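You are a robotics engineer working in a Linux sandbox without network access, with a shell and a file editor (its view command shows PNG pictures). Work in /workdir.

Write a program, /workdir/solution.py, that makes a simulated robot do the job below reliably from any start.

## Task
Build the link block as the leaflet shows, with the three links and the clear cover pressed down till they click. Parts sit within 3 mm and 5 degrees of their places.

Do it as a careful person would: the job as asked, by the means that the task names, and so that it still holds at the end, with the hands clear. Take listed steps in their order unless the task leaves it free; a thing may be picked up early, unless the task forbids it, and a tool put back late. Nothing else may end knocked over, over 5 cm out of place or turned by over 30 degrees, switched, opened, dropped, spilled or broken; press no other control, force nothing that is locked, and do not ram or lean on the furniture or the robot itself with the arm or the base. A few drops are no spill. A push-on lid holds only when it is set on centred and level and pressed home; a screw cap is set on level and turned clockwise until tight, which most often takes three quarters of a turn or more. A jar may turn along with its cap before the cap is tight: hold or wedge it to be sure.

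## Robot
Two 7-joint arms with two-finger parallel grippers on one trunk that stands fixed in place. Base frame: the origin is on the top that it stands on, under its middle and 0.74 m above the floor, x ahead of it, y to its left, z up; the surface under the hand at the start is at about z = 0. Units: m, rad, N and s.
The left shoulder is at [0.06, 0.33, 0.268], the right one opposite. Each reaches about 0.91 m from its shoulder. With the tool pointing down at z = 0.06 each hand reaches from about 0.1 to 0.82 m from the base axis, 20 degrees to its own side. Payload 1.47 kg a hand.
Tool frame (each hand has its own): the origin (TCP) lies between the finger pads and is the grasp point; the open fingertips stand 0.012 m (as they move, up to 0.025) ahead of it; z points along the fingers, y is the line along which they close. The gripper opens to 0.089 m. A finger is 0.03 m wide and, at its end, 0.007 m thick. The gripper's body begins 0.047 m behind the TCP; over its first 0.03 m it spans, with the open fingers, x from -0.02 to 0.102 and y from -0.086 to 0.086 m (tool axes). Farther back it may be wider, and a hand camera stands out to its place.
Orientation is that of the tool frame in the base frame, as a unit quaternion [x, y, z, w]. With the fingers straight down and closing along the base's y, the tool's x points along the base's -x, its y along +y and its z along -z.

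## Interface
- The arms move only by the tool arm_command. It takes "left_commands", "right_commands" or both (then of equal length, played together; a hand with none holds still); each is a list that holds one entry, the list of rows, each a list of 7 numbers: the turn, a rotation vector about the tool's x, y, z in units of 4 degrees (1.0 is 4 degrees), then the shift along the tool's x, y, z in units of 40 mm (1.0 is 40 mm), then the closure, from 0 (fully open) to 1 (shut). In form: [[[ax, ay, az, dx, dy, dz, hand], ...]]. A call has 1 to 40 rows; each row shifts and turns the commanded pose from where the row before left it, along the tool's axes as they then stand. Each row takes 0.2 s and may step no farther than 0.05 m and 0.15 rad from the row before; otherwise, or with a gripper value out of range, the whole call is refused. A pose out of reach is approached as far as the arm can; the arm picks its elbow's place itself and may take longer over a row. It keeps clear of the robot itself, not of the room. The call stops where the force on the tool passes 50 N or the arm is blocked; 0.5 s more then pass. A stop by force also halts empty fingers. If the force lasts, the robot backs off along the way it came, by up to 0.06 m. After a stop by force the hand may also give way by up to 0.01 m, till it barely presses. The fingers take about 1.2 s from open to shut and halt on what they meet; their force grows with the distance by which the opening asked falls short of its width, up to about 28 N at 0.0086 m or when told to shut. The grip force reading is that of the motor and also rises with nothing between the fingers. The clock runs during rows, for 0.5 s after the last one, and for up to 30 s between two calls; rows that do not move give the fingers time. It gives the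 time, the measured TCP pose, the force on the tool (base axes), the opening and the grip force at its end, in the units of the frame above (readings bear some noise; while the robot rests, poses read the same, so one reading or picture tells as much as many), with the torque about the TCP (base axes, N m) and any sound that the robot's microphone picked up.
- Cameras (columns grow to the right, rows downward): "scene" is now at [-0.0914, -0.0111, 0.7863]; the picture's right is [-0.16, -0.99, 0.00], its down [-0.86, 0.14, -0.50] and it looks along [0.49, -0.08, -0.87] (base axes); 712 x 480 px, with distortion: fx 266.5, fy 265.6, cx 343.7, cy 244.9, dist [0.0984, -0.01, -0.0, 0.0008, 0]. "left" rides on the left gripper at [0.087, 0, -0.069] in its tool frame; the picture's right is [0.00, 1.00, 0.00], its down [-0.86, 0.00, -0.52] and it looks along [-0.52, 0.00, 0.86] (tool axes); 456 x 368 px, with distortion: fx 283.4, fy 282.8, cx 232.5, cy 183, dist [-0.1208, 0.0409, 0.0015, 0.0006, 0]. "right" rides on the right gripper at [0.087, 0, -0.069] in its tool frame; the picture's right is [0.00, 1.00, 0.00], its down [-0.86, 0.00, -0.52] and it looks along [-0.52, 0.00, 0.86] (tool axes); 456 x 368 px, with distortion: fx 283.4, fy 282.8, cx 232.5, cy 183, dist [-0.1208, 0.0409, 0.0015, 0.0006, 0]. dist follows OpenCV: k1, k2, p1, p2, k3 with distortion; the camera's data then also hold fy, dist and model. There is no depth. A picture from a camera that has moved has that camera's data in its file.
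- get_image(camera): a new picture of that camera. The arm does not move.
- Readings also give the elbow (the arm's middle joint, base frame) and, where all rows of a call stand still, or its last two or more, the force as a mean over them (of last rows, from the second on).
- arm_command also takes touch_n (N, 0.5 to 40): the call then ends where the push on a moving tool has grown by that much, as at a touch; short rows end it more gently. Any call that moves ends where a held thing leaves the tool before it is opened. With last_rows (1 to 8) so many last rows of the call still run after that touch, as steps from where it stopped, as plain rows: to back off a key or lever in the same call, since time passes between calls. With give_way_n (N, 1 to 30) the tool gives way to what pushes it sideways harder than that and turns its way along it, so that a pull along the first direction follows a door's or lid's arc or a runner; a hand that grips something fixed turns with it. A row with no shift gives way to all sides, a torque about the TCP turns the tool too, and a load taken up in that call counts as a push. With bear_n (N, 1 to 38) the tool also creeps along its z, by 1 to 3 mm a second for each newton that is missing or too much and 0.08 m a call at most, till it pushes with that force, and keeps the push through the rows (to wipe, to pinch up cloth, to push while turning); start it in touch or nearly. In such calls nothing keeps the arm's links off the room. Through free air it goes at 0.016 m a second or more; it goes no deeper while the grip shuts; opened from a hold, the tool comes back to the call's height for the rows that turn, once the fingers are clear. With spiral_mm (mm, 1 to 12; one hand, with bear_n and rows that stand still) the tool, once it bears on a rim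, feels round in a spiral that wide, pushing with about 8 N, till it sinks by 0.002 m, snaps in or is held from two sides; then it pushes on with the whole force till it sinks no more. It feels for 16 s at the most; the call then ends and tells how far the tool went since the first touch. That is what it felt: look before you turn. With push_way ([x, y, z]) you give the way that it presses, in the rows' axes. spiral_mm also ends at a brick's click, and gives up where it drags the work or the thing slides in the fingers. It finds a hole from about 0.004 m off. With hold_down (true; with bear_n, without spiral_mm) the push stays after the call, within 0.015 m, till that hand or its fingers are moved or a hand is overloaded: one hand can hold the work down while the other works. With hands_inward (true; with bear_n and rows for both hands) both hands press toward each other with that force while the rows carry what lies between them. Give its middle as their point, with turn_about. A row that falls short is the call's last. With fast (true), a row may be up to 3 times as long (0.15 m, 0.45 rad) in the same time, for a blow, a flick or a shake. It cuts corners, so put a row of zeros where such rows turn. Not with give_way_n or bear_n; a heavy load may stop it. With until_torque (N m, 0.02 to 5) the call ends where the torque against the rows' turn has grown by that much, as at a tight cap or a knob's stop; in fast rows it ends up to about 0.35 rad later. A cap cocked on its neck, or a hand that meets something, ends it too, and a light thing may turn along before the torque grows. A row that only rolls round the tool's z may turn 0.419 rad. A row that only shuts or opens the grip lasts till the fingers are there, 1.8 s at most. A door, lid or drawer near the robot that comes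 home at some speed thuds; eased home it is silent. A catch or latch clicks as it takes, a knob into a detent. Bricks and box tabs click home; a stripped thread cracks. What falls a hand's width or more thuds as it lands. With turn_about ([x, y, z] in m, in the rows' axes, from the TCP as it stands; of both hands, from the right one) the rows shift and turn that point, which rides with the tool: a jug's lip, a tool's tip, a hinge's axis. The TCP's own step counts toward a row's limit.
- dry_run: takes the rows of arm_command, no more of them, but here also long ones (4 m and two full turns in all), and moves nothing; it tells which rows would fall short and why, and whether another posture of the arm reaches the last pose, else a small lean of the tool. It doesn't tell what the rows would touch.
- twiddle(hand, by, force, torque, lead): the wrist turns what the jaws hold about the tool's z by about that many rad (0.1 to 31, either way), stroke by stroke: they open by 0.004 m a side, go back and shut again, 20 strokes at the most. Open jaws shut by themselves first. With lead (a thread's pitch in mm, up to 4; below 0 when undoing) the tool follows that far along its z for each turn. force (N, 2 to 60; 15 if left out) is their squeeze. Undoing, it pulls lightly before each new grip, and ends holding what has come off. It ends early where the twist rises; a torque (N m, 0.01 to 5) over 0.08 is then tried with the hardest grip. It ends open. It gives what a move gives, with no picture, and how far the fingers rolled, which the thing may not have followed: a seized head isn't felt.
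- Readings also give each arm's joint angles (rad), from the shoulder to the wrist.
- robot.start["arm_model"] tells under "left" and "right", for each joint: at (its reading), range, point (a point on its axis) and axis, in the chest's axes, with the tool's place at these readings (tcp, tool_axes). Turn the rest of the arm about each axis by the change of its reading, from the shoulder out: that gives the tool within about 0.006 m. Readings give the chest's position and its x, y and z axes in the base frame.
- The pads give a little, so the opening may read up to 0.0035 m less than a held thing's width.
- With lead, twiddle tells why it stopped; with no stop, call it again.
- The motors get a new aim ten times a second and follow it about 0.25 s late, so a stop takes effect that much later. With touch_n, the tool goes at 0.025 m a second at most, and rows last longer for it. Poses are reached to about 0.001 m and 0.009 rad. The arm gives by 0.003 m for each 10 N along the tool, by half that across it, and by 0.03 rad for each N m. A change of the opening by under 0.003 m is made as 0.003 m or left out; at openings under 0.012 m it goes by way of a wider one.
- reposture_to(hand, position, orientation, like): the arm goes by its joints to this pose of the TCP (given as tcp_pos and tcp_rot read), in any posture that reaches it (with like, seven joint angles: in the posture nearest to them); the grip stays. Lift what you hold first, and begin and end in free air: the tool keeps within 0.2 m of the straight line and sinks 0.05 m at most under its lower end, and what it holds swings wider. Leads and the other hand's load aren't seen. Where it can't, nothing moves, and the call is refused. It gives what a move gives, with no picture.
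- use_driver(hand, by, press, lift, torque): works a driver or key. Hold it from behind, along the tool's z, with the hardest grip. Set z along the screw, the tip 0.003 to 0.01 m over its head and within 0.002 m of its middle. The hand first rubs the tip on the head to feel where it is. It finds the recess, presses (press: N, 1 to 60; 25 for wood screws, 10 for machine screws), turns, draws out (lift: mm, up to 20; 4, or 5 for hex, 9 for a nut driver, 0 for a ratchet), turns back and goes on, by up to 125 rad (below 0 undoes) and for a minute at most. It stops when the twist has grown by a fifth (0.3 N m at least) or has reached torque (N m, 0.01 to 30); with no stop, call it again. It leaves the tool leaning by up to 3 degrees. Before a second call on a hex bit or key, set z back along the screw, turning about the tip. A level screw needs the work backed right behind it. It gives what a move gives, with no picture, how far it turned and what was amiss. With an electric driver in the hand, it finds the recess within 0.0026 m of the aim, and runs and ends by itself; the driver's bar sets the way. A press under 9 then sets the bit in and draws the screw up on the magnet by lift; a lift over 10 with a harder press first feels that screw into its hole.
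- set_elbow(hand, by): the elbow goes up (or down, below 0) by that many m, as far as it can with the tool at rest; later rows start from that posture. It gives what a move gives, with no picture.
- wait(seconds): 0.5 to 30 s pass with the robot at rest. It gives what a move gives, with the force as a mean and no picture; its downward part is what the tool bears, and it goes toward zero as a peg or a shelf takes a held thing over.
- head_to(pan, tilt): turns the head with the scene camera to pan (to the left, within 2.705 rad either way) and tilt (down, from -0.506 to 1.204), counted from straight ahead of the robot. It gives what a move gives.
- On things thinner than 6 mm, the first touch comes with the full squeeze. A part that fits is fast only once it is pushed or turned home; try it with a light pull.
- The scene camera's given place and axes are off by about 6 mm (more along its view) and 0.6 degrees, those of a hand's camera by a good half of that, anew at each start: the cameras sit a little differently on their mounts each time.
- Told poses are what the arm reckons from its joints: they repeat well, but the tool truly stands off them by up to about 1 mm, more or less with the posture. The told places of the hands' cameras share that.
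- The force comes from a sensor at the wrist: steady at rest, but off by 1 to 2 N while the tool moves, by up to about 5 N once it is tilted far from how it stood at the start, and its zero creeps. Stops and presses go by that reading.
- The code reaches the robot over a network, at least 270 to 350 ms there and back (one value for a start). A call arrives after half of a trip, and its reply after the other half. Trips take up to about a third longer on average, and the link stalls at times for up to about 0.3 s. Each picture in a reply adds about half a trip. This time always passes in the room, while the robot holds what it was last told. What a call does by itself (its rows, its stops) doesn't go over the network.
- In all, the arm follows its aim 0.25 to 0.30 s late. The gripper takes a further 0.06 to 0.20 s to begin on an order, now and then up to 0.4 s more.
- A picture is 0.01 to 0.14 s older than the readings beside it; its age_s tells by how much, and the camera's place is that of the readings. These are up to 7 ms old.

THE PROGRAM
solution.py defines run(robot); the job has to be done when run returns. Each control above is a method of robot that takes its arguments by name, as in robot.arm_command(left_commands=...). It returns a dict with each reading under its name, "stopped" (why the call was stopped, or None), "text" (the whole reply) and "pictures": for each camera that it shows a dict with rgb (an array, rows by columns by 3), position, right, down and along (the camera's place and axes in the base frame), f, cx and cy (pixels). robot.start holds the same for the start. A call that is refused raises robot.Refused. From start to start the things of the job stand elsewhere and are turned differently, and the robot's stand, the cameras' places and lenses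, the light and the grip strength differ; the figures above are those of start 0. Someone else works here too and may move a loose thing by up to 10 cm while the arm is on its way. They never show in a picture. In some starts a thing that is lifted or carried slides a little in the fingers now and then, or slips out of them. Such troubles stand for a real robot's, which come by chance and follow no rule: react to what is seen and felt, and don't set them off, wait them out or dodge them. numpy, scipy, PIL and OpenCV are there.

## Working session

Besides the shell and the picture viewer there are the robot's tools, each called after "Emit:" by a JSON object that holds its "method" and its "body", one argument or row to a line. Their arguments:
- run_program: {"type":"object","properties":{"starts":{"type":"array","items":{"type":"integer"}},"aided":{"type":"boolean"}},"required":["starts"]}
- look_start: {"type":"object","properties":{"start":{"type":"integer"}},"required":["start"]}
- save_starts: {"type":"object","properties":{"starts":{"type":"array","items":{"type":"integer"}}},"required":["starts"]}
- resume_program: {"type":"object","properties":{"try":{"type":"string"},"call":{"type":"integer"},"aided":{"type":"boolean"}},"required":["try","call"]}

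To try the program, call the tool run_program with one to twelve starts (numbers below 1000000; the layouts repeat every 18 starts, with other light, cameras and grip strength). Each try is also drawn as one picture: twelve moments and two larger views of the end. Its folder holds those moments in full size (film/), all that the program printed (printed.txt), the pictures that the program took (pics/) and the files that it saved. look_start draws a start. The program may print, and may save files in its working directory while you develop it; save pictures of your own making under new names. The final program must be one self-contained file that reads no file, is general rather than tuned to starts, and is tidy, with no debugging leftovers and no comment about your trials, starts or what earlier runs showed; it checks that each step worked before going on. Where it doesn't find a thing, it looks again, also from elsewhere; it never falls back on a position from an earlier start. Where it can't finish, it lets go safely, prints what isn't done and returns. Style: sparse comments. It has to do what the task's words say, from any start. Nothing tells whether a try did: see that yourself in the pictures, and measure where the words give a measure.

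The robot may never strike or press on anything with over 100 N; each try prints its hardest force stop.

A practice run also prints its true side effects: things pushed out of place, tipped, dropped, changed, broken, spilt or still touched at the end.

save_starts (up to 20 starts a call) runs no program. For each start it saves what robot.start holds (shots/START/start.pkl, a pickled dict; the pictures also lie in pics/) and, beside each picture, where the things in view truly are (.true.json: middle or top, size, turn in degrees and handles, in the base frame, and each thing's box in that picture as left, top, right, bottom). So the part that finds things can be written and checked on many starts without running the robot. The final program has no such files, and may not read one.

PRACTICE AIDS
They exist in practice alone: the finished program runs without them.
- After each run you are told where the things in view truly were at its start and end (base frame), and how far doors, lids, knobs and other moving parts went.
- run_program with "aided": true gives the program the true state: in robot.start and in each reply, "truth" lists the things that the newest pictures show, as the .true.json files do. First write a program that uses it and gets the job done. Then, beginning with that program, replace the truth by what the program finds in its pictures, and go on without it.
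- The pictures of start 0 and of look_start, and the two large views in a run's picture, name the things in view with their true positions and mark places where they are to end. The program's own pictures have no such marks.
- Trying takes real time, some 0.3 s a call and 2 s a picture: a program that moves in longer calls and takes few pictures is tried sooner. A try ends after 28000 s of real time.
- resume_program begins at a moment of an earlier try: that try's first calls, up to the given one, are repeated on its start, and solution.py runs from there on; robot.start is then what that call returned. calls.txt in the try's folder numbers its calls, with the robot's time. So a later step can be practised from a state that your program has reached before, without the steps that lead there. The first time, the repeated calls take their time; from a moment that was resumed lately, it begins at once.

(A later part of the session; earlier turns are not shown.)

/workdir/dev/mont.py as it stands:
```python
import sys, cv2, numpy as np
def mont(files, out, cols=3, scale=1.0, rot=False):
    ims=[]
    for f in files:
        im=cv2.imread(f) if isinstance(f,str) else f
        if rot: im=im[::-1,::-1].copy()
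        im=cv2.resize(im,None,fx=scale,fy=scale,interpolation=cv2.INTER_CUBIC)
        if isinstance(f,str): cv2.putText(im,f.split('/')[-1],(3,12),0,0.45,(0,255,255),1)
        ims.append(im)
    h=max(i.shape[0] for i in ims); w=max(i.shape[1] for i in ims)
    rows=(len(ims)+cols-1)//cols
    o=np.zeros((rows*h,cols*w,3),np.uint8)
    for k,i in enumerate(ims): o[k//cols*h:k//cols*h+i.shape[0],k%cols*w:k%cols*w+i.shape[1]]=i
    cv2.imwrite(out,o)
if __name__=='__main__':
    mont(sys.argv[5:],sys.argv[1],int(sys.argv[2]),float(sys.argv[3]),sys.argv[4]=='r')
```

```bash
cd /workdir; cat runs/004*/printed.txt | cut -c1-900
```

```text
left go err [-0.9  1.  -0.7] 0.26 [0.86, -0.796, -0.532, 2.389, -0.37, 1.477, -2.637] [-0.3, -0.1, 0.0] t 1.7
right go err [ 0.2  0.1 -0.6] 0.16 [1.347, -0.445, -0.754, 2.777, -0.449, 0.75, -2.159] [-0.1, 0.0, 0.0] t 3.8
s [ 0.2  0.1 99.4] [ 0.   -0.11 -0.11] 0.0888 0.1 [-0.1, 0.0, 0.0] 3.8 None
zero [ 0.4  0.  99.5] [ 0.    0.   -0.11] 0.0888 0.0 [0.0, 0.1, -0.1] 4.9 None
zero [ 0.3 -0.1 99.4] [ 0.    0.   -0.11] 0.0888 0.1 [0.0, 0.0, 0.0] 6.0 None
zero [ 0.3 -0.1 99.4] [ 0.    0.   -0.11] 0.0888 0.0 [0.0, -0.1, -0.1] 7.0 None
+0.2x [ 0.3 -0.1 99.4] [ 0.    0.   -0.11] 0.0888 0.0 [0.0, 0.0, -0.1] 8.1 None
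+0.2x [-0.8  0.2 99.5] [ 0.    0.   -0.11] 0.0888 0.0 [0.0, 0.0, -0.1] 9.1 None
+0.2x [-0.8  0.2 99.5] [ 0.    0.   -0.11] 0.0888 0.1 [0.1, 0.1, 0.0] 10.1 None
+0.2x [-0.8  0.2 99.5] [ 0.    0.   -0.11] 0.0888 0.1 [0.1, 0.0, 0.0] 11.2 None
+0.2x [-0.8  0.2 99.5] [ 0.    0.   -0.11] 0.0888 0.1 [0.1, 0.1, -0.1] 12.2 None
+0.2x [-0.8  0.2 99.5] [ 0.    0.   -0.11] 0.0888 0.0 [0.1, 0.1, 0.0] 13.3 None
-0.5x [-0.8  0.2 99.5] [ 0.    0.   -0.11] 0.0888 0.0 [0.1, 0.1, -0.1] 14.4 None
-0.5x [-0.8  0.2 99.5] [ 0.    0.   -0.11] 0.0888 0.0 [0.0, 0.1, 0.0] 15.5 None
-0.5x [ 0.4  0.  99.4] [ 0.    0.   -0.11] 0.0888 0.0 [-0.1, 0.1, -0.1] 16.6 None
-0.5x [ 0.3  0.  99.4] [ 0.    0.   -0.11] 0.0888 0.0 [-0.1, 0.1, -0.2] 17.6 None
+1y [ 0.4  0.9 99.5] [ 0.    0.   -0.11] 0.0888 0.0 [-0.1, 0.1, -0.1] 18.7 None
+1y [ 0.7  2.  99.5] [ 0.    0.   -0.11] 0.0888 0.1 [0.0, 0.0, -0.1] 19.7 None
+1y [ 0.9  3.  99.7] [ 0.    0.   -0.11] 0.0888 0.2 [0.0, 0.1, -0.1] 20.7 None
+1y [ 0.9  3.8 99.5] [ 0.    0.   -0.11] 0.0888 0.0 [0.1, 0.0, -0.1] 21.8 None
+10z [ 0.   3.2 89.5] [ 0.    0.   -0.11] 0.0888 0.0 [0.1, 0.2, 0.0] 22.8 None
+10z [ 1.2  3.8 79.9] [ 0.    0.   -0.11] 0.0888 0.0 [0.3, 0.2, 0.1] 23.9 None
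+10z [ 1.2  3.5 70.1] [ 0.    0.   -0.11] 0.0888 0.1 [-0.1, 0.1, 0.0] 25.0 None
+10z [ 0.6  3.9 59.9] [ 0.    0.   -0.11] 0.0888 0.1 [-0.1, 0.0, 0.0] 26.0 None
-10z [ 0.3  3.6 69.7] [ 0.    0.   -0.11] 0.0888 0.0 [0.0, 0.0, -0.2] 27.0 None
-10z [ 1.   3.5 80. ] [-0.11  0.   -0.11] 0.0888 0.2 [-0.1, 0.1, -0.3] 28.1 None
-10z [ 0.3  3.4 89.9] [ 0.    0.   -0.11] 0.0888 0.0 [0.0, 0.1, -0.3] 29.1 None
-10z [  1.3   4.  100.4] [-0.11 -0.11 -0.11] 0.0888 0.1 [-0.1, 0.0, -0.3] 30.2 None
rz0.4 [  1.1   3.9 100.2] [0.   0.   0.34] 0.0888 0.0 [0.0, 0.2, -0.2] 31.2 None
rz0.4 [  1.1   4.  100.2] [0.   0.   0.92] 0.0888 0.0 [0.0, 0.0, -0.3] 32.3 None
rz0.4 [  1.1   4.  100.2] [0.   0.   1.38] 0.0888 0.2 [0.0, 0.1, -0.3] 33.3 None
rz0.4 [  1.1   3.9 100.1] [0.   0.   1.38] 0.0888 0.0 [0.0, 0.1, -0.3] 34.4 None
real 30.00198245048523
grip0.25 [  1.1   3.9 100.1] [0.   0.   1.38] 0.0669 0.1 [0.0, 0.1, -0.3] 35.9 None
grip0.50 [  1.1   3.9 100.1] [0.   0.   1.38] 0.044 0.0 [0.0, 0.1, -0.3] 37.8 None
grip0.75 [  1.1   3.9 100.1] [0.   0.   1.38] 0.0221 0.0 [0.0, 0.1, -0.3] 39.7 None
grip0.85 [  1.1   3.9 100.1] [0.   0.   1.38] 0.0129 0.1 [0.0, 0.0, -0.3] 41.6 None
grip1.00 [  1.1   3.9 100.1] [0.   0.   1.38] 0.0 22.6 [0.0, 0.0, -0.2] 43.3 None
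grip0.90 [  1.1   3.9 100.1] [0.   0.   1.38] 0.0101 0.0 [0.0, 0.0, -0.2] 45.3 None
grip0.50 [  1.1   3.9 100.1] [0.   0.   1.38] 0.0448 0.1 [-0.1, 0.1, -0.2] 47.4 None
grip0.00 [  1.1   3.9 100.1] [0.   0.   1.38] 0.0885 0.0 [0.0, 0.1, -0.2] 49.8 None
real 48.51611566543579
right go err [-0.2 -0.3  0.2] 0.53 [1.274, -0.248, -0.719, 2.81, -0.319, 0.541, -1.728] [0.1, 0.2, 0.0] t 51.8
right go err [-0.4  0.1 -0.7] 0.38 [1.241, -0.475, -0.653, 2.751, -0.391, 0.813, -1.669] [0.0, 0.1, 0.0] t 53.5
right go err [0.5 0.8 0.4] 0.33 [1.515, -0.304, -1.11, 2.615, 0.086, 0.892, -2.192] [0.5, 0.4, 0.0] t 55.4
right go err [-0.1  0.   0.1] 0.41 [1.484, -0.454, -0.89, 2.738, -0.515, 0.773, -2.627] [0.1, 0.1, 0.0] t 58.6
right go err [-0.7 -0.9 -0.1] 0.36 [1.655, -0.52, -1.07, 2.74, -0.656, 0.789, -3.049] [0.2, 0.2, 0.1] t 60.7
stopped stopped in row 5 (right hand): the arm was blocked (forearm on something outside); the commanded pose is now the measured one
right go err [ 6.5 -2.6  2.6] 7.98 [2.192, -1.854, -1.239, 2.641, -1.436, 1.965, -3.082] [-0.9, 2.5, 0.0] t 63.9
right go err [13.4  1.4 32.6] 56.07 [2.182, -1.836, -1.244, 2.642, -1.429, 1.948, -3.084] [0.1, 0.0, 0.0] t 65.5
right go err [13.   1.6  5.6] 58.5 [2.182, -1.836, -1.244, 2.642, -1.429, 1.948, -3.084] [0.1, 0.1, 0.1] t 67.1
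right go err [14.6  8.2  2.8] 98.06 [2.182, -1.836, -1.244, 2.642, -1.429, 1.948, -3.084] [0.1, 0.1, 0.1] t 68.7
right go err [10.1 15.1 12.8] 146.06 [2.182, -1.836, -1.244, 2.642, -1.429, 1.948, -3.084] [0.1, 0.0, 0.0] t 70.2
right go err [ 9.8 -2.1  2.8] 28.08 [2.182, -1.836, -1.244, 2.642, -1.429, 1.948, -3.084] [0.2, 0.1, 0.1] t 71.7
right go err [ 0.1 -0.1 -0.4] 0.32 [2.061, -1.613, -1.248, 2.834, -1.58, 1.759, -1.424] [0.1, -0.3, 0.2] t 75.5
real 80.1087019443512
{'stopped': None, 'text': 'right hand would fall short: row 2 (row 2: joint 1 at its end (1 is at the shoulder); short by 0.299 m and 0.0 rad; no clear posture reaches the last pose from here)', 'right hand would fall short': 'row 2 (row 2: joint 1 at its end (1 is at the shoulder); short by 0.299 m and 0.0 rad; no clear posture reaches the last pose from here)', 'truth': [{'name': 'link block base', 'centre': [0.303, -0.146, 0.014], 'size': [0.196, 0.104, 0.028], 'yaw': -122.0, 'tilt': 0, 'foot_top_z': [0.0, 0.028]}, {'name': 'large fork terminal', 'centre': [0.326, 0.293, 0.025], 'size': [0.015, 0.016, 0.05], 'yaw': 135.0, 'tilt': 0, 'foot_top_z': [0.0, 0.05]}, {'name': 'large fork terminal', 'centre': [0.355, 0.011, 0.025], 'size': [0.015, 0.016, 0.05], 'yaw': -170.0, 'tilt': 0, 'foot_top_z': [0.0, 0.05]}, {'name': 'large fork terminal', 'centre': [0.215, 0.164, 0.025], 'size': [0.015
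{'stopped': None, 'text': 'every row is in reach', 'every row is in reach': '', 'truth': [{'name': 'link block base', 'centre': [0.303, -0.146, 0.014], 'size': [0.196, 0.104, 0.028], 'yaw': -122.0, 'tilt': 0, 'foot_top_z': [0.0, 0.028]}, {'name': 'large fork terminal', 'centre': [0.326, 0.293, 0.025], 'size': [0.015, 0.016, 0.05], 'yaw': 135.0, 'tilt': 0, 'foot_top_z': [0.0, 0.05]}, {'name': 'large fork terminal', 'centre': [0.355, 0.011, 0.025], 'size': [0.015, 0.016, 0.05], 'yaw': -170.0, 'tilt': 0, 'foot_top_z': [0.0, 0.05]}, {'name': 'large fork terminal', 'centre': [0.215, 0.164, 0.025], 'size': [0.015, 0.016, 0.05], 'yaw': -179.0, 'tilt': 0, 'foot_top_z': [0.0, 0.05]}, {'name': 'large fork terminal', 'centre': [0.444, 0.214, 0.025], 'size': [0.015, 0.016, 0.05], 'yaw': -167.0, 'tilt': 0, 'foot_top_z': [0.0, 0.05]}, {'name': 'large fork terminal', 'centre': [0.316, 0.15, 0.029], 'si
{'stopped': None, 'text': 'every row is in reach', 'every row is in reach': '', 'truth': [{'name': 'link block base', 'centre': [0.303, -0.146, 0.014], 'size': [0.196, 0.104, 0.028], 'yaw': -122.0, 'tilt': 0, 'foot_top_z': [0.0, 0.028]}, {'name': 'large fork terminal', 'centre': [0.326, 0.293, 0.025], 'size': [0.015, 0.016, 0.05], 'yaw': 135.0, 'tilt': 0, 'foot_top_z': [0.0, 0.05]}, {'name': 'large fork terminal', 'centre': [0.355, 0.011, 0.025], 'size': [0.015, 0.016, 0.05], 'yaw': -170.0, 'tilt': 0, 'foot_top_z': [0.0, 0.05]}, {'name': 'large fork terminal', 'centre': [0.215, 0.164, 0.025], 'size': [0.015, 0.016, 0.05], 'yaw': -179.0, 'tilt': 0, 'foot_top_z': [0.0, 0.05]}, {'name': 'large fork terminal', 'centre': [0.444, 0.214, 0.025], 'size': [0.015, 0.016, 0.05], 'yaw': -167.0, 'tilt': 0, 'foot_top_z': [0.0, 0.05]}, {'name': 'large fork terminal', 'centre': [0.316, 0.15, 0.029], 'si
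right go err [-0.6  0.2  0.5] 0.28 [1.459, -1.688, -1.215, 2.85, -1.264, 1.784, -1.958] [0.3, 0.1, 0.0] t 78.8
right go err [ 0.  -0.9  0. ] 0.43 [1.824, -1.562, -1.075, 3.032, -1.075, 1.62, -1.417] [0.3, -0.2, 0.2] t 80.4
right go err [-0.5  0.5  0.6] 0.54 [1.759, -1.48, -1.41, 3.098, -1.403, 1.48, -1.431] [0.1, 0.2, 0.2] t 81.8
stopped stopped in row 11 (right hand): the force on the tool changed by as much as was asked; the commanded pose now lies on the row's line, as far along as the tool got
right go err [ 1.3  0.  12.9] 0.43 [1.784, -1.414, -1.581, 3.094, -1.578, 1.412, -1.4] [0.6, 0.8, 1.5] t 86.0
time_s: 86.0
left_tcp_pos: [0.3493, 0.3003, 0.2996]
left_tcp_rot: [0.0, 1.0, 0.0, 0.0]
left_ft_force: [-0.1, -0.1, 0.2]
left_ft_torque: [0.02, -0.01, 0.0]
left_gripper_width: 0.0888
left_grasp_force: 0.1
left_joint angles: [0.862, -0.792, -0.531, 2.388, -0.37, 1.478, -2.634]
left_elbow: [-0.0351, 0.4811, 0.5061]
right_tcp_pos: [0.1813, -0.18, 0.0129]
right_tcp_rot: [0.003, 1.0, 0.001, 0.002]
right_ft_force: [0.6, 0.8, 1.5]
right_ft_torque: [-0.08, 0.05, 0.01]
right_gripper_width: 0.0885
right_grasp_force: 0.3
right_joint angles: [1.784, -1.414, -1.581, 3.094, -1.578, 1.412, -1.4]
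right_elbow: [0.172, -0.602, 0.313]
right joints allow a turn about the tool's z of: [4.363, -1.571]
chest position: [-0.0, 0.0001, 0.2681]
chest axes: [[1.0, 0.0, 0.0], [0.0, 1.0, 0.0], [0.0, 0.0, 1.0]]
head pan, tilt: [-0.161, 1.049]
hardest press of base, trunk or arm so far: 70 N
stops so far: 1
stopped in row 11 (right hand): the force on the tool changed by as much as was asked; the commanded pose now lies on the row's line, as far along as the tool got
touch [-121.7  -34.    12.9] [-0.11 -0.23  0.34] 0.0885 0.3 [0.6, 0.8, 1.5] 86.0 stopped in row 11 (right hand): the force on the tool changed by as much as was asked; the commanded pose now lies on the row's line, as far along as the tool got
right go err [-1.5 -0.7 -0.3] 0.36 [1.749, -1.463, -1.405, 3.107, -1.403, 1.464, -1.429] [0.2, 0.1, 0.0] t 87.6
stopped stopped in row 8 (right hand): the force on the tool changed by as much as was asked; the commanded pose now lies on the row's line, as far along as the tool got
right go err [ 0.1 -0.2 23.8] 0.16 [1.77, -1.428, -1.506, 3.1, -1.501, 1.429, -1.415] [0.4, 0.2, 0.6] t 91.0

touch [-122.9  -34.2   23.8] [-0.11  0.   -0.11] 0.0448 0.2 [0.4, 0.2, 0.6] 91.0 stopped in row 8 (right hand): the force on the tool changed by as much as was asked; the commanded pose now lies on the row's line, as far along as the tool got
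right go err [-0.5 -0.2  0.3] 0.53 [1.768, -1.452, -1.401, 3.091, -1.388, 1.463, -1.422] [0.2, 0.1, 0.0] t 92.6
stopped stopped in row 7 (right hand): the force on the tool changed by as much as was asked; the commanded pose now lies on the row's line, as far along as the tool got
right go err [-0.1 -0.6 24.7] 0.36 [1.78, -1.419, -1.496, 3.096, -1.489, 1.428, -1.407] [0.3, -0.1, 0.9] t 95.9

touch [-123.1  -34.6   24.7] [0.34 0.   0.11] 0.0 22.5 [0.3, -0.1, 0.9] 95.9 stopped in row 7 (right hand): the force on the tool changed by as much as was asked; the commanded pose now lies on the row's line, as far along as the tool got
right go err [-0.2  0.3  0.3] 0.53 [1.805, -1.555, -1.066, 3.042, -1.072, 1.597, -1.422] [0.2, 0.0, 0.0] t 97.1
real 99.386150598526
```

```bash
cd /workdir/runs/004_start0; python3 ../../dev/mont.py /tmp/a.png 3 1.1 r base0.png base2.png base3.png base4.png base5.png base11.png grip0.50.png grip0.75.png grip1.00.png; cd /workdir;  python3 dev/mont.py /tmp/b.png 6 0.55 r $(for s in $(seq 0 17); do echo shots/$s/pics/000_left.png shots/$s/pics/000_right.png; done)
```

```text
(no output)
```

View /tmp/a.png

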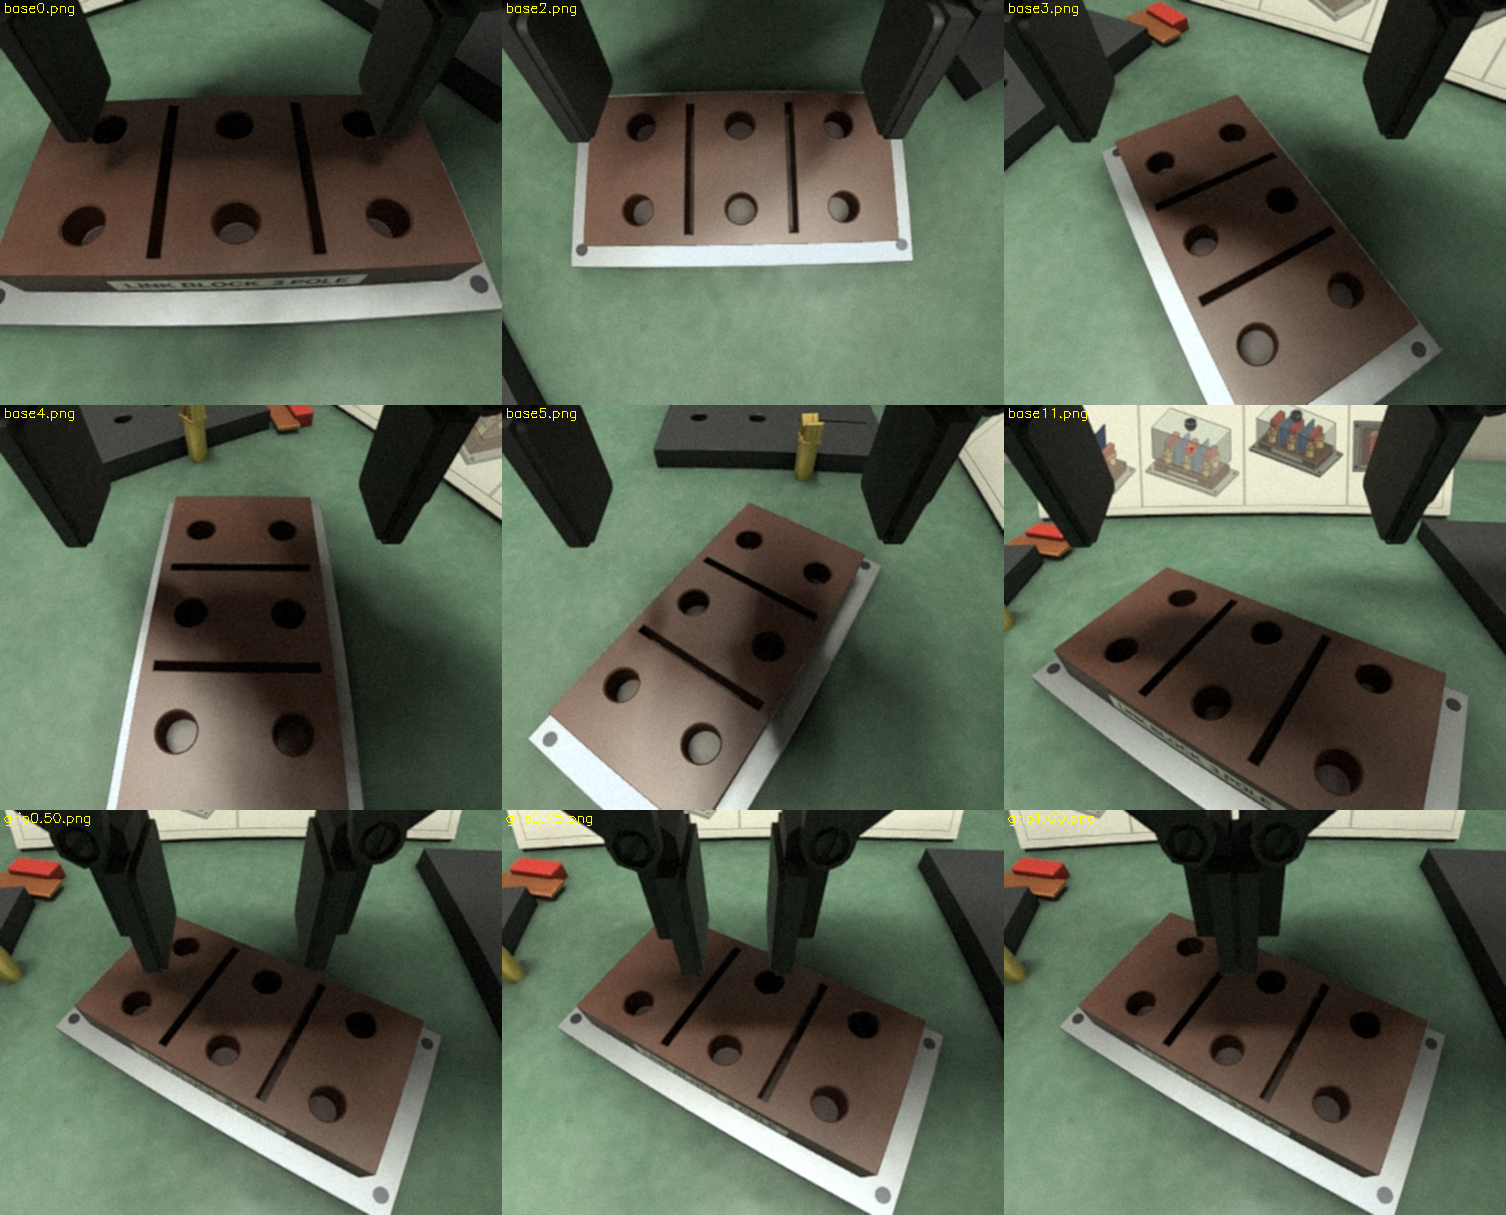

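View /tmp/b.png

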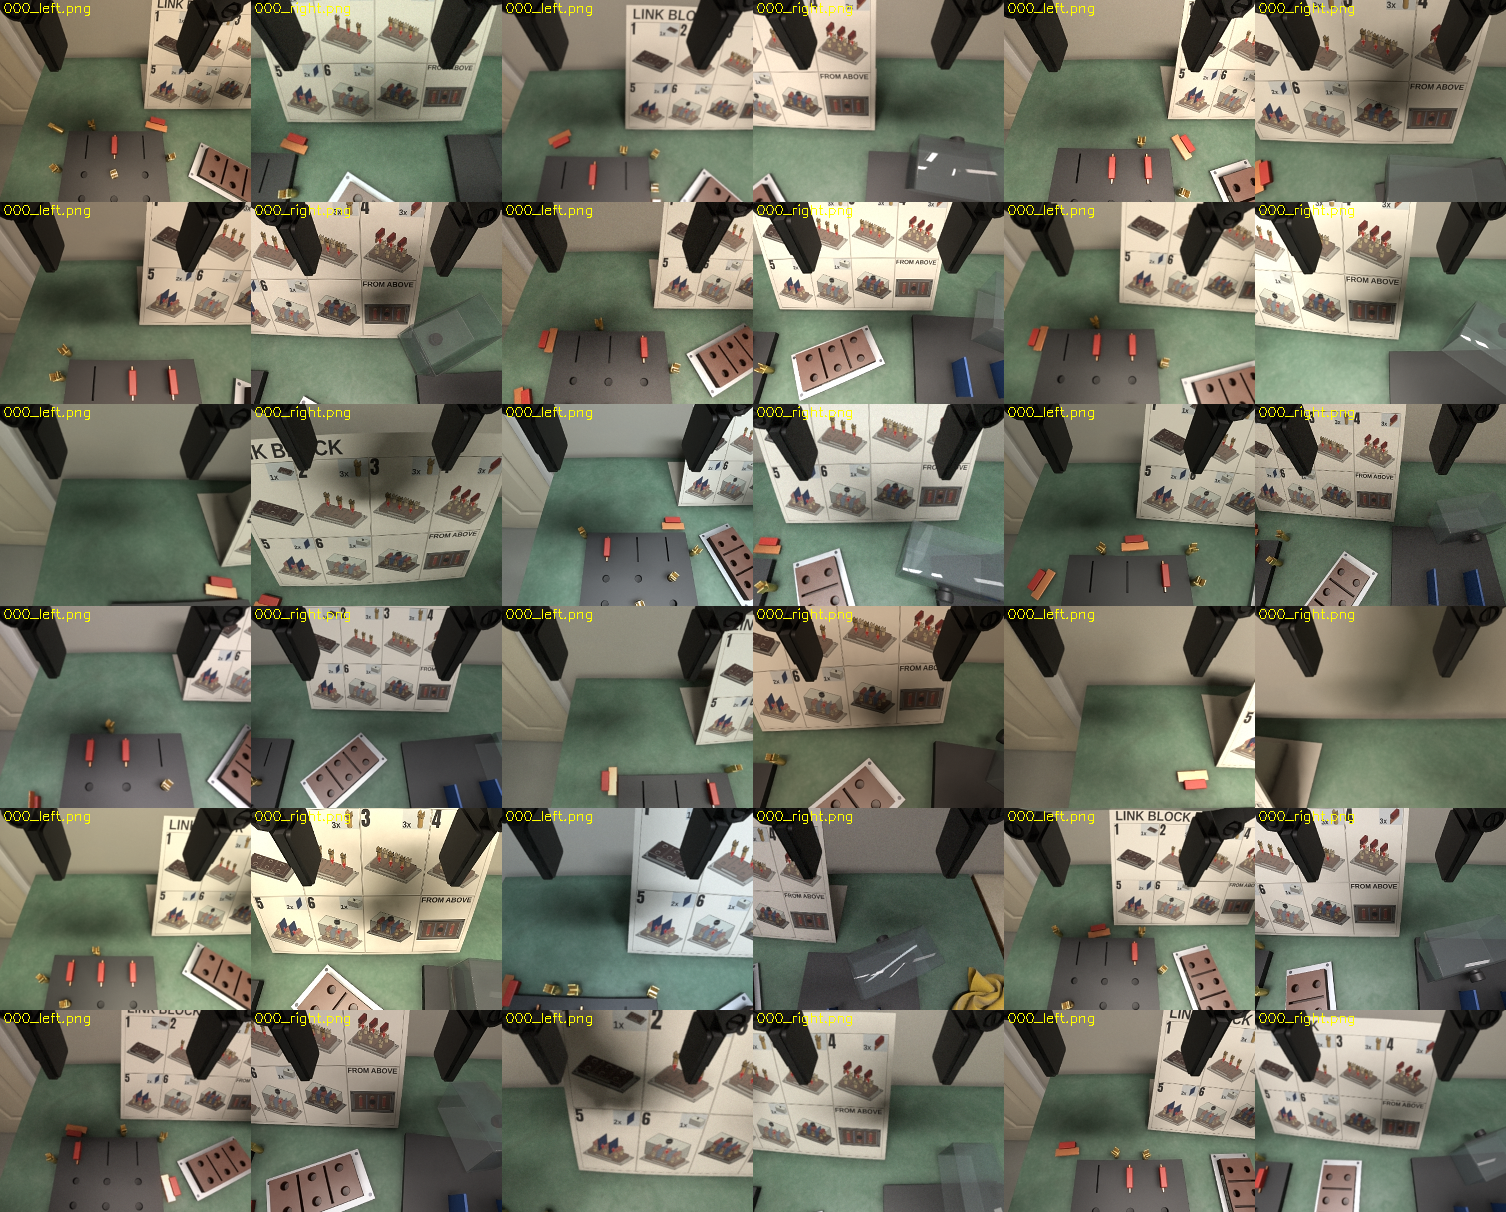

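View /workdir/runs/004_start0/film.png

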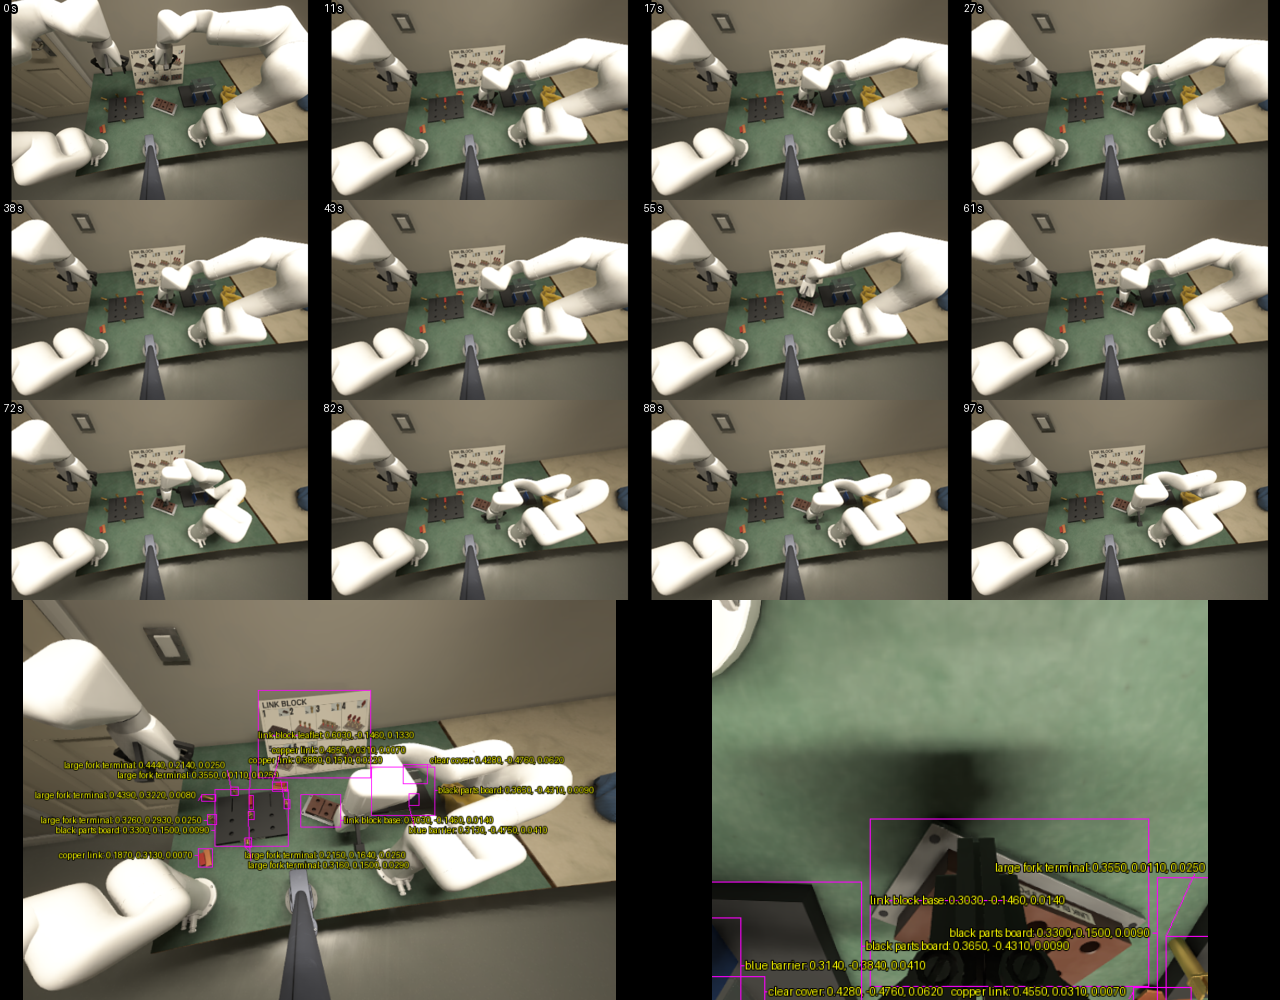

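```bash
cd /workdir; cat > dev/meas.py <<'EOF'
import pickle, numpy as np, cv2, glob
from scipy.spatial.transform import Rotation as Rot
from scipy.optimize import least_squares
def T(R=np.eye(3),p=(0,0,0)):
    M=np.eye(4); M[:3,:3]=R; M[:3,3]=p; return M
def tw(v): return T(Rot.from_rotvec(v[:3]).as_matrix(),v[3:])
def rz(a): return Rot.from_euler('z',a).as_matrix()
class V:
    def __init__(s,f):
        r=pickle.load(open(f,'rb')); (s.name,d),=r['pictures'].items(); s.d=d; s.truth=r.get('truth')
        R=np.c_[d['right'],d['down'],d['along']]; u,_,vt=np.linalg.svd(R)
        s.told=T(u@vt,d['position']); s.K=np.array([[d['f'],0,d['cx']],[0,d['fy'],d['cy']],[0,0,1]]); s.img=d['rgb']; s.fix=np.eye(4)
    def proj(s,P,fix=None):
        C=s.told@(s.fix if fix is None else fix)
        X=(P-C[:3,3])@C[:3,:3]; x=X[:,0]/X[:,2]; y=X[:,1]/X[:,2]; k1,k2,p1,p2,k3=s.d['dist']; r2=x*x+y*y
        g=1+k1*r2+k2*r2*r2
        return np.c_[s.K[0,0]*(x*g+2*p1*x*y+p2*(r2+2*x*x))+s.K[0,2], s.K[1,1]*(y*g+p1*(r2+2*y*y)+2*p2*x*y)+s.K[1,2]]
    def rect(s,o,ex,ey,xr,yr,ppm=8,grid=5):
        xs=np.arange(xr[0]*ppm,xr[1]*ppm)/ppm; ys=np.arange(yr[1]*ppm,yr[0]*ppm,-1)/ppm
        X,Y=np.meshgrid(xs,ys); P=np.array(o)+(X.reshape(-1,1)*np.array(ex)+Y.reshape(-1,1)*np.array(ey))/1000
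        uv=s.proj(P).astype(np.float32).reshape(*X.shape,2)
        im=cv2.remap(s.img,uv[...,0],uv[...,1],cv2.INTER_CUBIC)[...,::-1].copy()
        im=(255*(im/255.)**0.7).astype(np.uint8)
        if grid:
            for x in range(xr[0],xr[1]):
                if x%grid==0:
                    for y in range(yr[0],yr[1]):
                        if y%grid==0: cv2.circle(im,((x-xr[0])*ppm,(yr[1]-y)*ppm),1,(255,255,0) if x and y else (255,0,255),-1)
                    if x%(2*grid)==0: cv2.putText(im,str(x),((x-xr[0])*ppm-8,10),0,0.35,(255,255,255),1)
            for y in range(yr[0],yr[1]):
                if y%(2*grid)==0: cv2.putText(im,str(y),(0,(yr[1]-y)*ppm+4),0,0.35,(255,255,255),1)
        return im
EOF
cd dev; python3 -c "
from meas import *
from mont import mont
v=V('../runs/004_start0/base2.pkl'); R=rz(np.radians(-122))
cv2.imwrite('/tmp/a.png',v.rect([.303,-.146,.028],R[:,0],R[:,1],(-105,105),(-60,65),6))
"
```

```text
(no output)
```

View /tmp/a.png

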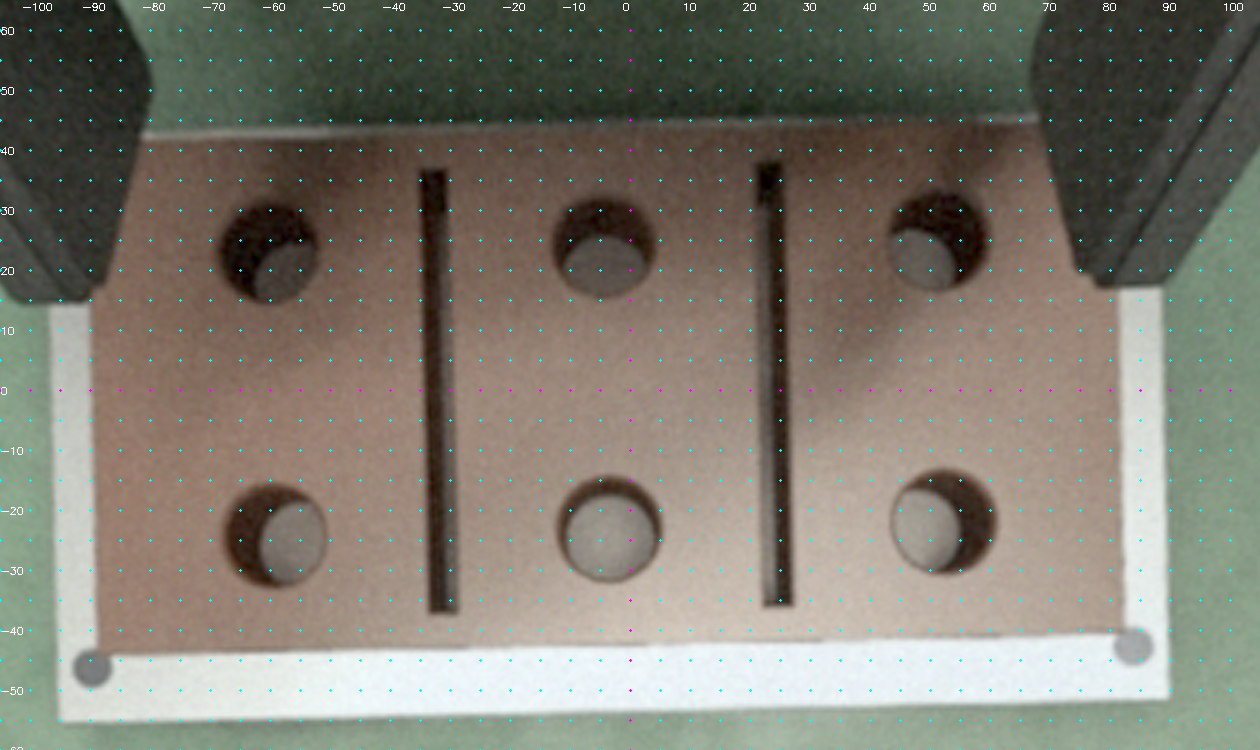

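```bash
cd /workdir/dev; cat > m1.py <<'EOF'
from meas import *
from mont import mont
files=[f'../runs/004_start0/base{k}.pkl' for k in (0,1,2,3,4,5,11)]+['../runs/004_start0/grip1.00.pkl','../runs/003_start0/base0.pkl','../runs/003_start0/base1.pkl']
vs=[V(f) for f in files]
def model(d):
    r,px,py,sx,sw,sl,a,b,zp,zt=d/1000
    P=[];N=[];tag=[]
    t=np.linspace(0,2*np.pi,24,endpoint=False)
    for i in(-1,0,1):
        for j in(-1,1):
            P.append(np.c_[i*px+r*np.cos(t),j*py+r*np.sin(t),0*t+zt]);N.append(np.c_[np.cos(t),np.sin(t),0*t])
    def rect(cx,hx,hy,z,nx,ny):
        u=np.linspace(-.85,.85,ny); w=np.linspace(-.85,.85,nx) if nx>1 else np.zeros(1)
        for s in(-1,1):
            P.append(np.c_[0*u+cx+s*hx,u*hy,0*u+z]);N.append(np.tile([s,0,0],(len(u),1)))
            P.append(np.c_[cx+w*hx,0*w+s*hy,0*w+z]);N.append(np.tile([0,s,0],(len(w),1)))
    rect(-sx,sw,sl,zt,1,12);rect(sx,sw,sl,zt,1,12);rect(0,a,b,zt,30,15)
    rect(0,.098,.052,zp,30,15)
    return np.vstack(P),np.vstack(N).astype(float)
x=np.r_[np.zeros(6),0.303,-.146,np.radians(-122),8.5,56,23,28,2.3,36.5,85,42,5,28.]
def pts(x):
    P,N=model(x[9:]);R=rz(x[8]);return P@R.T+[x[6],x[7],0],N@R.T
for it,L in enumerate([14,10,7,5,4,3,2.5,2,2,2]):
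    P,N=pts(x);obs=[]
    for v in vs:
        uv=v.proj(P,tw(x[:6])); D=np.cross(N,[0,0,1.]); d=v.proj(P+D*1e-4,tw(x[:6]))-uv; d/=np.linalg.norm(d,axis=1)[:,None]; n=np.c_[-d[:,1],d[:,0]]
        n*=np.sign(((v.proj(P+N*1e-4,tw(x[:6]))-uv)*n).sum(1))[:,None]
        s=np.arange(-L,L+.01,.25); g=cv2.GaussianBlur(v.img.astype(np.float32),(0,0),0.8)
        xy=(uv[:,None]+s[None,:,None]*n[:,None]).astype(np.float32)
        pr=cv2.remap(g,xy[...,0],xy[...,1],cv2.INTER_CUBIC); dd=pr[:,4:]-pr[:,:-4]
        gr=np.linalg.norm(dd,axis=2); gr[:196]*=dd[:196].sum(2)>0
        k=gr.argmax(1); ok=(k>0)&(k<gr.shape[1]-1)&(gr.max(1)>6)&(uv>3).all(1)&(uv<[452,364]).all(1)
        obs.append((ok,uv+s[k+2][:,None]*n,n))
    def f(y):
        y=np.r_[y,x[len(y):]];P,_=pts(y)
        return np.concatenate([((v.proj(P,tw(y[:6]))-t)*n).sum(1)[ok] for v,(ok,t,n) in zip(vs,obs)])
    m=9 if it<4 else 18
    r=least_squares(f,x[:m],loss='cauchy',f_scale=max(.4,L/6),x_scale='jac'); x[:m]=r.x
    print(np.round(np.degrees(x[:3]),2),np.round(x[3:8]*1000,2),round(np.degrees(x[8]),2),np.round(x[9:],2),np.median(abs(r.fun)),len(r.fun))
np.save('fixR0.npy',x[:6])
for v,(ok,t,n) in zip(vs,obs):
    def f(y):
        P,_=model(x[9:]);P=P@rz(y[2]).T+[y[0],y[1],y[3]]
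        return ((v.proj(P,tw(x[:6]))-t)*n).sum(1)[ok]
    r=least_squares(f,np.r_[x[6:9],0],loss='cauchy',f_scale=.4,x_scale='jac'); print(np.round((r.x-np.r_[x[6:9],0])*[1000,1000,57.3,1000],2),np.median(abs(r.fun)))
R=rz(x[8]); ims=[]
for k in (0,2):
    vs[k].fix=tw(x[:6]); ims.append(vs[k].rect([x[6],x[7],.028],R[:,0],R[:,1],(-15,35),(-45,0),14))
vs[9].fix=tw(x[:6]); ims.append(vs[9].rect(np.r_[x[6],x[7],0]-R[:,1]*x[16]/1000,R[:,0],[0,0,1],(-90,-20),(-10,35),10))
vs[6].fix=tw(x[:6]); ims.append(vs[6].rect(np.r_[x[6],x[7],0]-R[:,1]*x[16]/1000,R[:,0],[0,0,1],(-20,50),(-10,35),10))
mont(ims,'/tmp/a.png',2)
EOF
python3 m1.py
```

```text
[0.06 1.1  0.48] [  -6.19    1.46    4.29  303.19 -145.34] -121.13 [ 8.5 56.  23.  28.   2.3 36.5 85.  42.   5.  28. ] 1.9948040924899635 3419
[-0.24  0.85  0.33] [  -5.62    0.79    4.15  303.14 -145.42] -120.91 [ 8.5 56.  23.  28.   2.3 36.5 85.  42.   5.  28. ] 1.5430371193031518 3404
[-0.23  0.64  0.47] [  -5.13    0.76    3.45  303.11 -145.52] -121.1 [ 8.5 56.  23.  28.   2.3 36.5 85.  42.   5.  28. ] 1.29625657638842 3259
[-0.24  0.57  0.51] [  -5.02    0.73    3.05  303.1  -145.56] -121.15 [ 8.5 56.  23.  28.   2.3 36.5 85.  42.   5.  28. ] 1.0866240133631662 3072
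[0.1  0.26 0.35] [  -4.11    1.47    9.87  303.22 -145.71] -121.1 [ 7.91 52.6  22.38 26.42  2.26 35.02 81.06 40.47 -2.02 28.  ] 0.4668964241610547 2881
[0.13 0.22 0.35] [  -3.95    1.51   11.03  303.23 -145.7 ] -121.14 [ 7.92 52.16 22.26 26.18  2.26 34.76 80.41 40.14 -3.45 28.  ] 0.44978189556876663 2953
[0.08 0.2  0.39] [  -3.94    1.37   10.58  303.23 -145.73] -121.19 [ 7.94 52.32 22.34 26.25  2.28 34.85 80.63 40.27 -2.99 28.  ] 0.4412354374296229 2917
[0.09 0.19 0.4 ] [  -3.94    1.39   10.47  303.2  -145.73] -121.19 [ 7.92 52.34 22.36 26.27  2.27 34.91 80.68 40.27 -3.09 28.  ] 0.39730973218862825 2787
[0.07 0.17 0.37] [  -3.87    1.34   10.43  303.2  -145.72] -121.17 [ 7.92 52.35 22.39 26.28  2.28 34.91 80.71 40.29 -3.13 28.  ] 0.4455025569855851 2781
[0.07 0.16 0.38] [  -3.84    1.33   10.44  303.21 -145.71] -121.18 [ 7.91 52.34 22.38 26.28  2.28 34.91 80.69 40.29 -3.18 28.  ] 0.4560507404666348 2766
[-0.04  0.21  0.11  0.21] 0.43382614547572546
[ 0.09 -0.1   0.13 -0.28] 0.3209844207567403
[ 0.07 -0.03 -0.08 -0.24] 0.3294868219951559
[-0.16  0.1   0.   -0.2 ] 0.2184284647960873
[ 0.12  0.18 -0.03  0.01] 0.27141045198316893
[ 0.24 -0.26 -0.19  0.12] 0.3306689725444709
[-0.08  0.04 -0.1   0.11] 0.30761251313987104
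[ 0.18  0.06  0.07 -0.12] 0.3281252843270969
[ 0.13  0.16 -0.01 -0.69] 0.31547890448980365
[-0.2  -0.13  0.01  0.34] 0.2940868320596438
```

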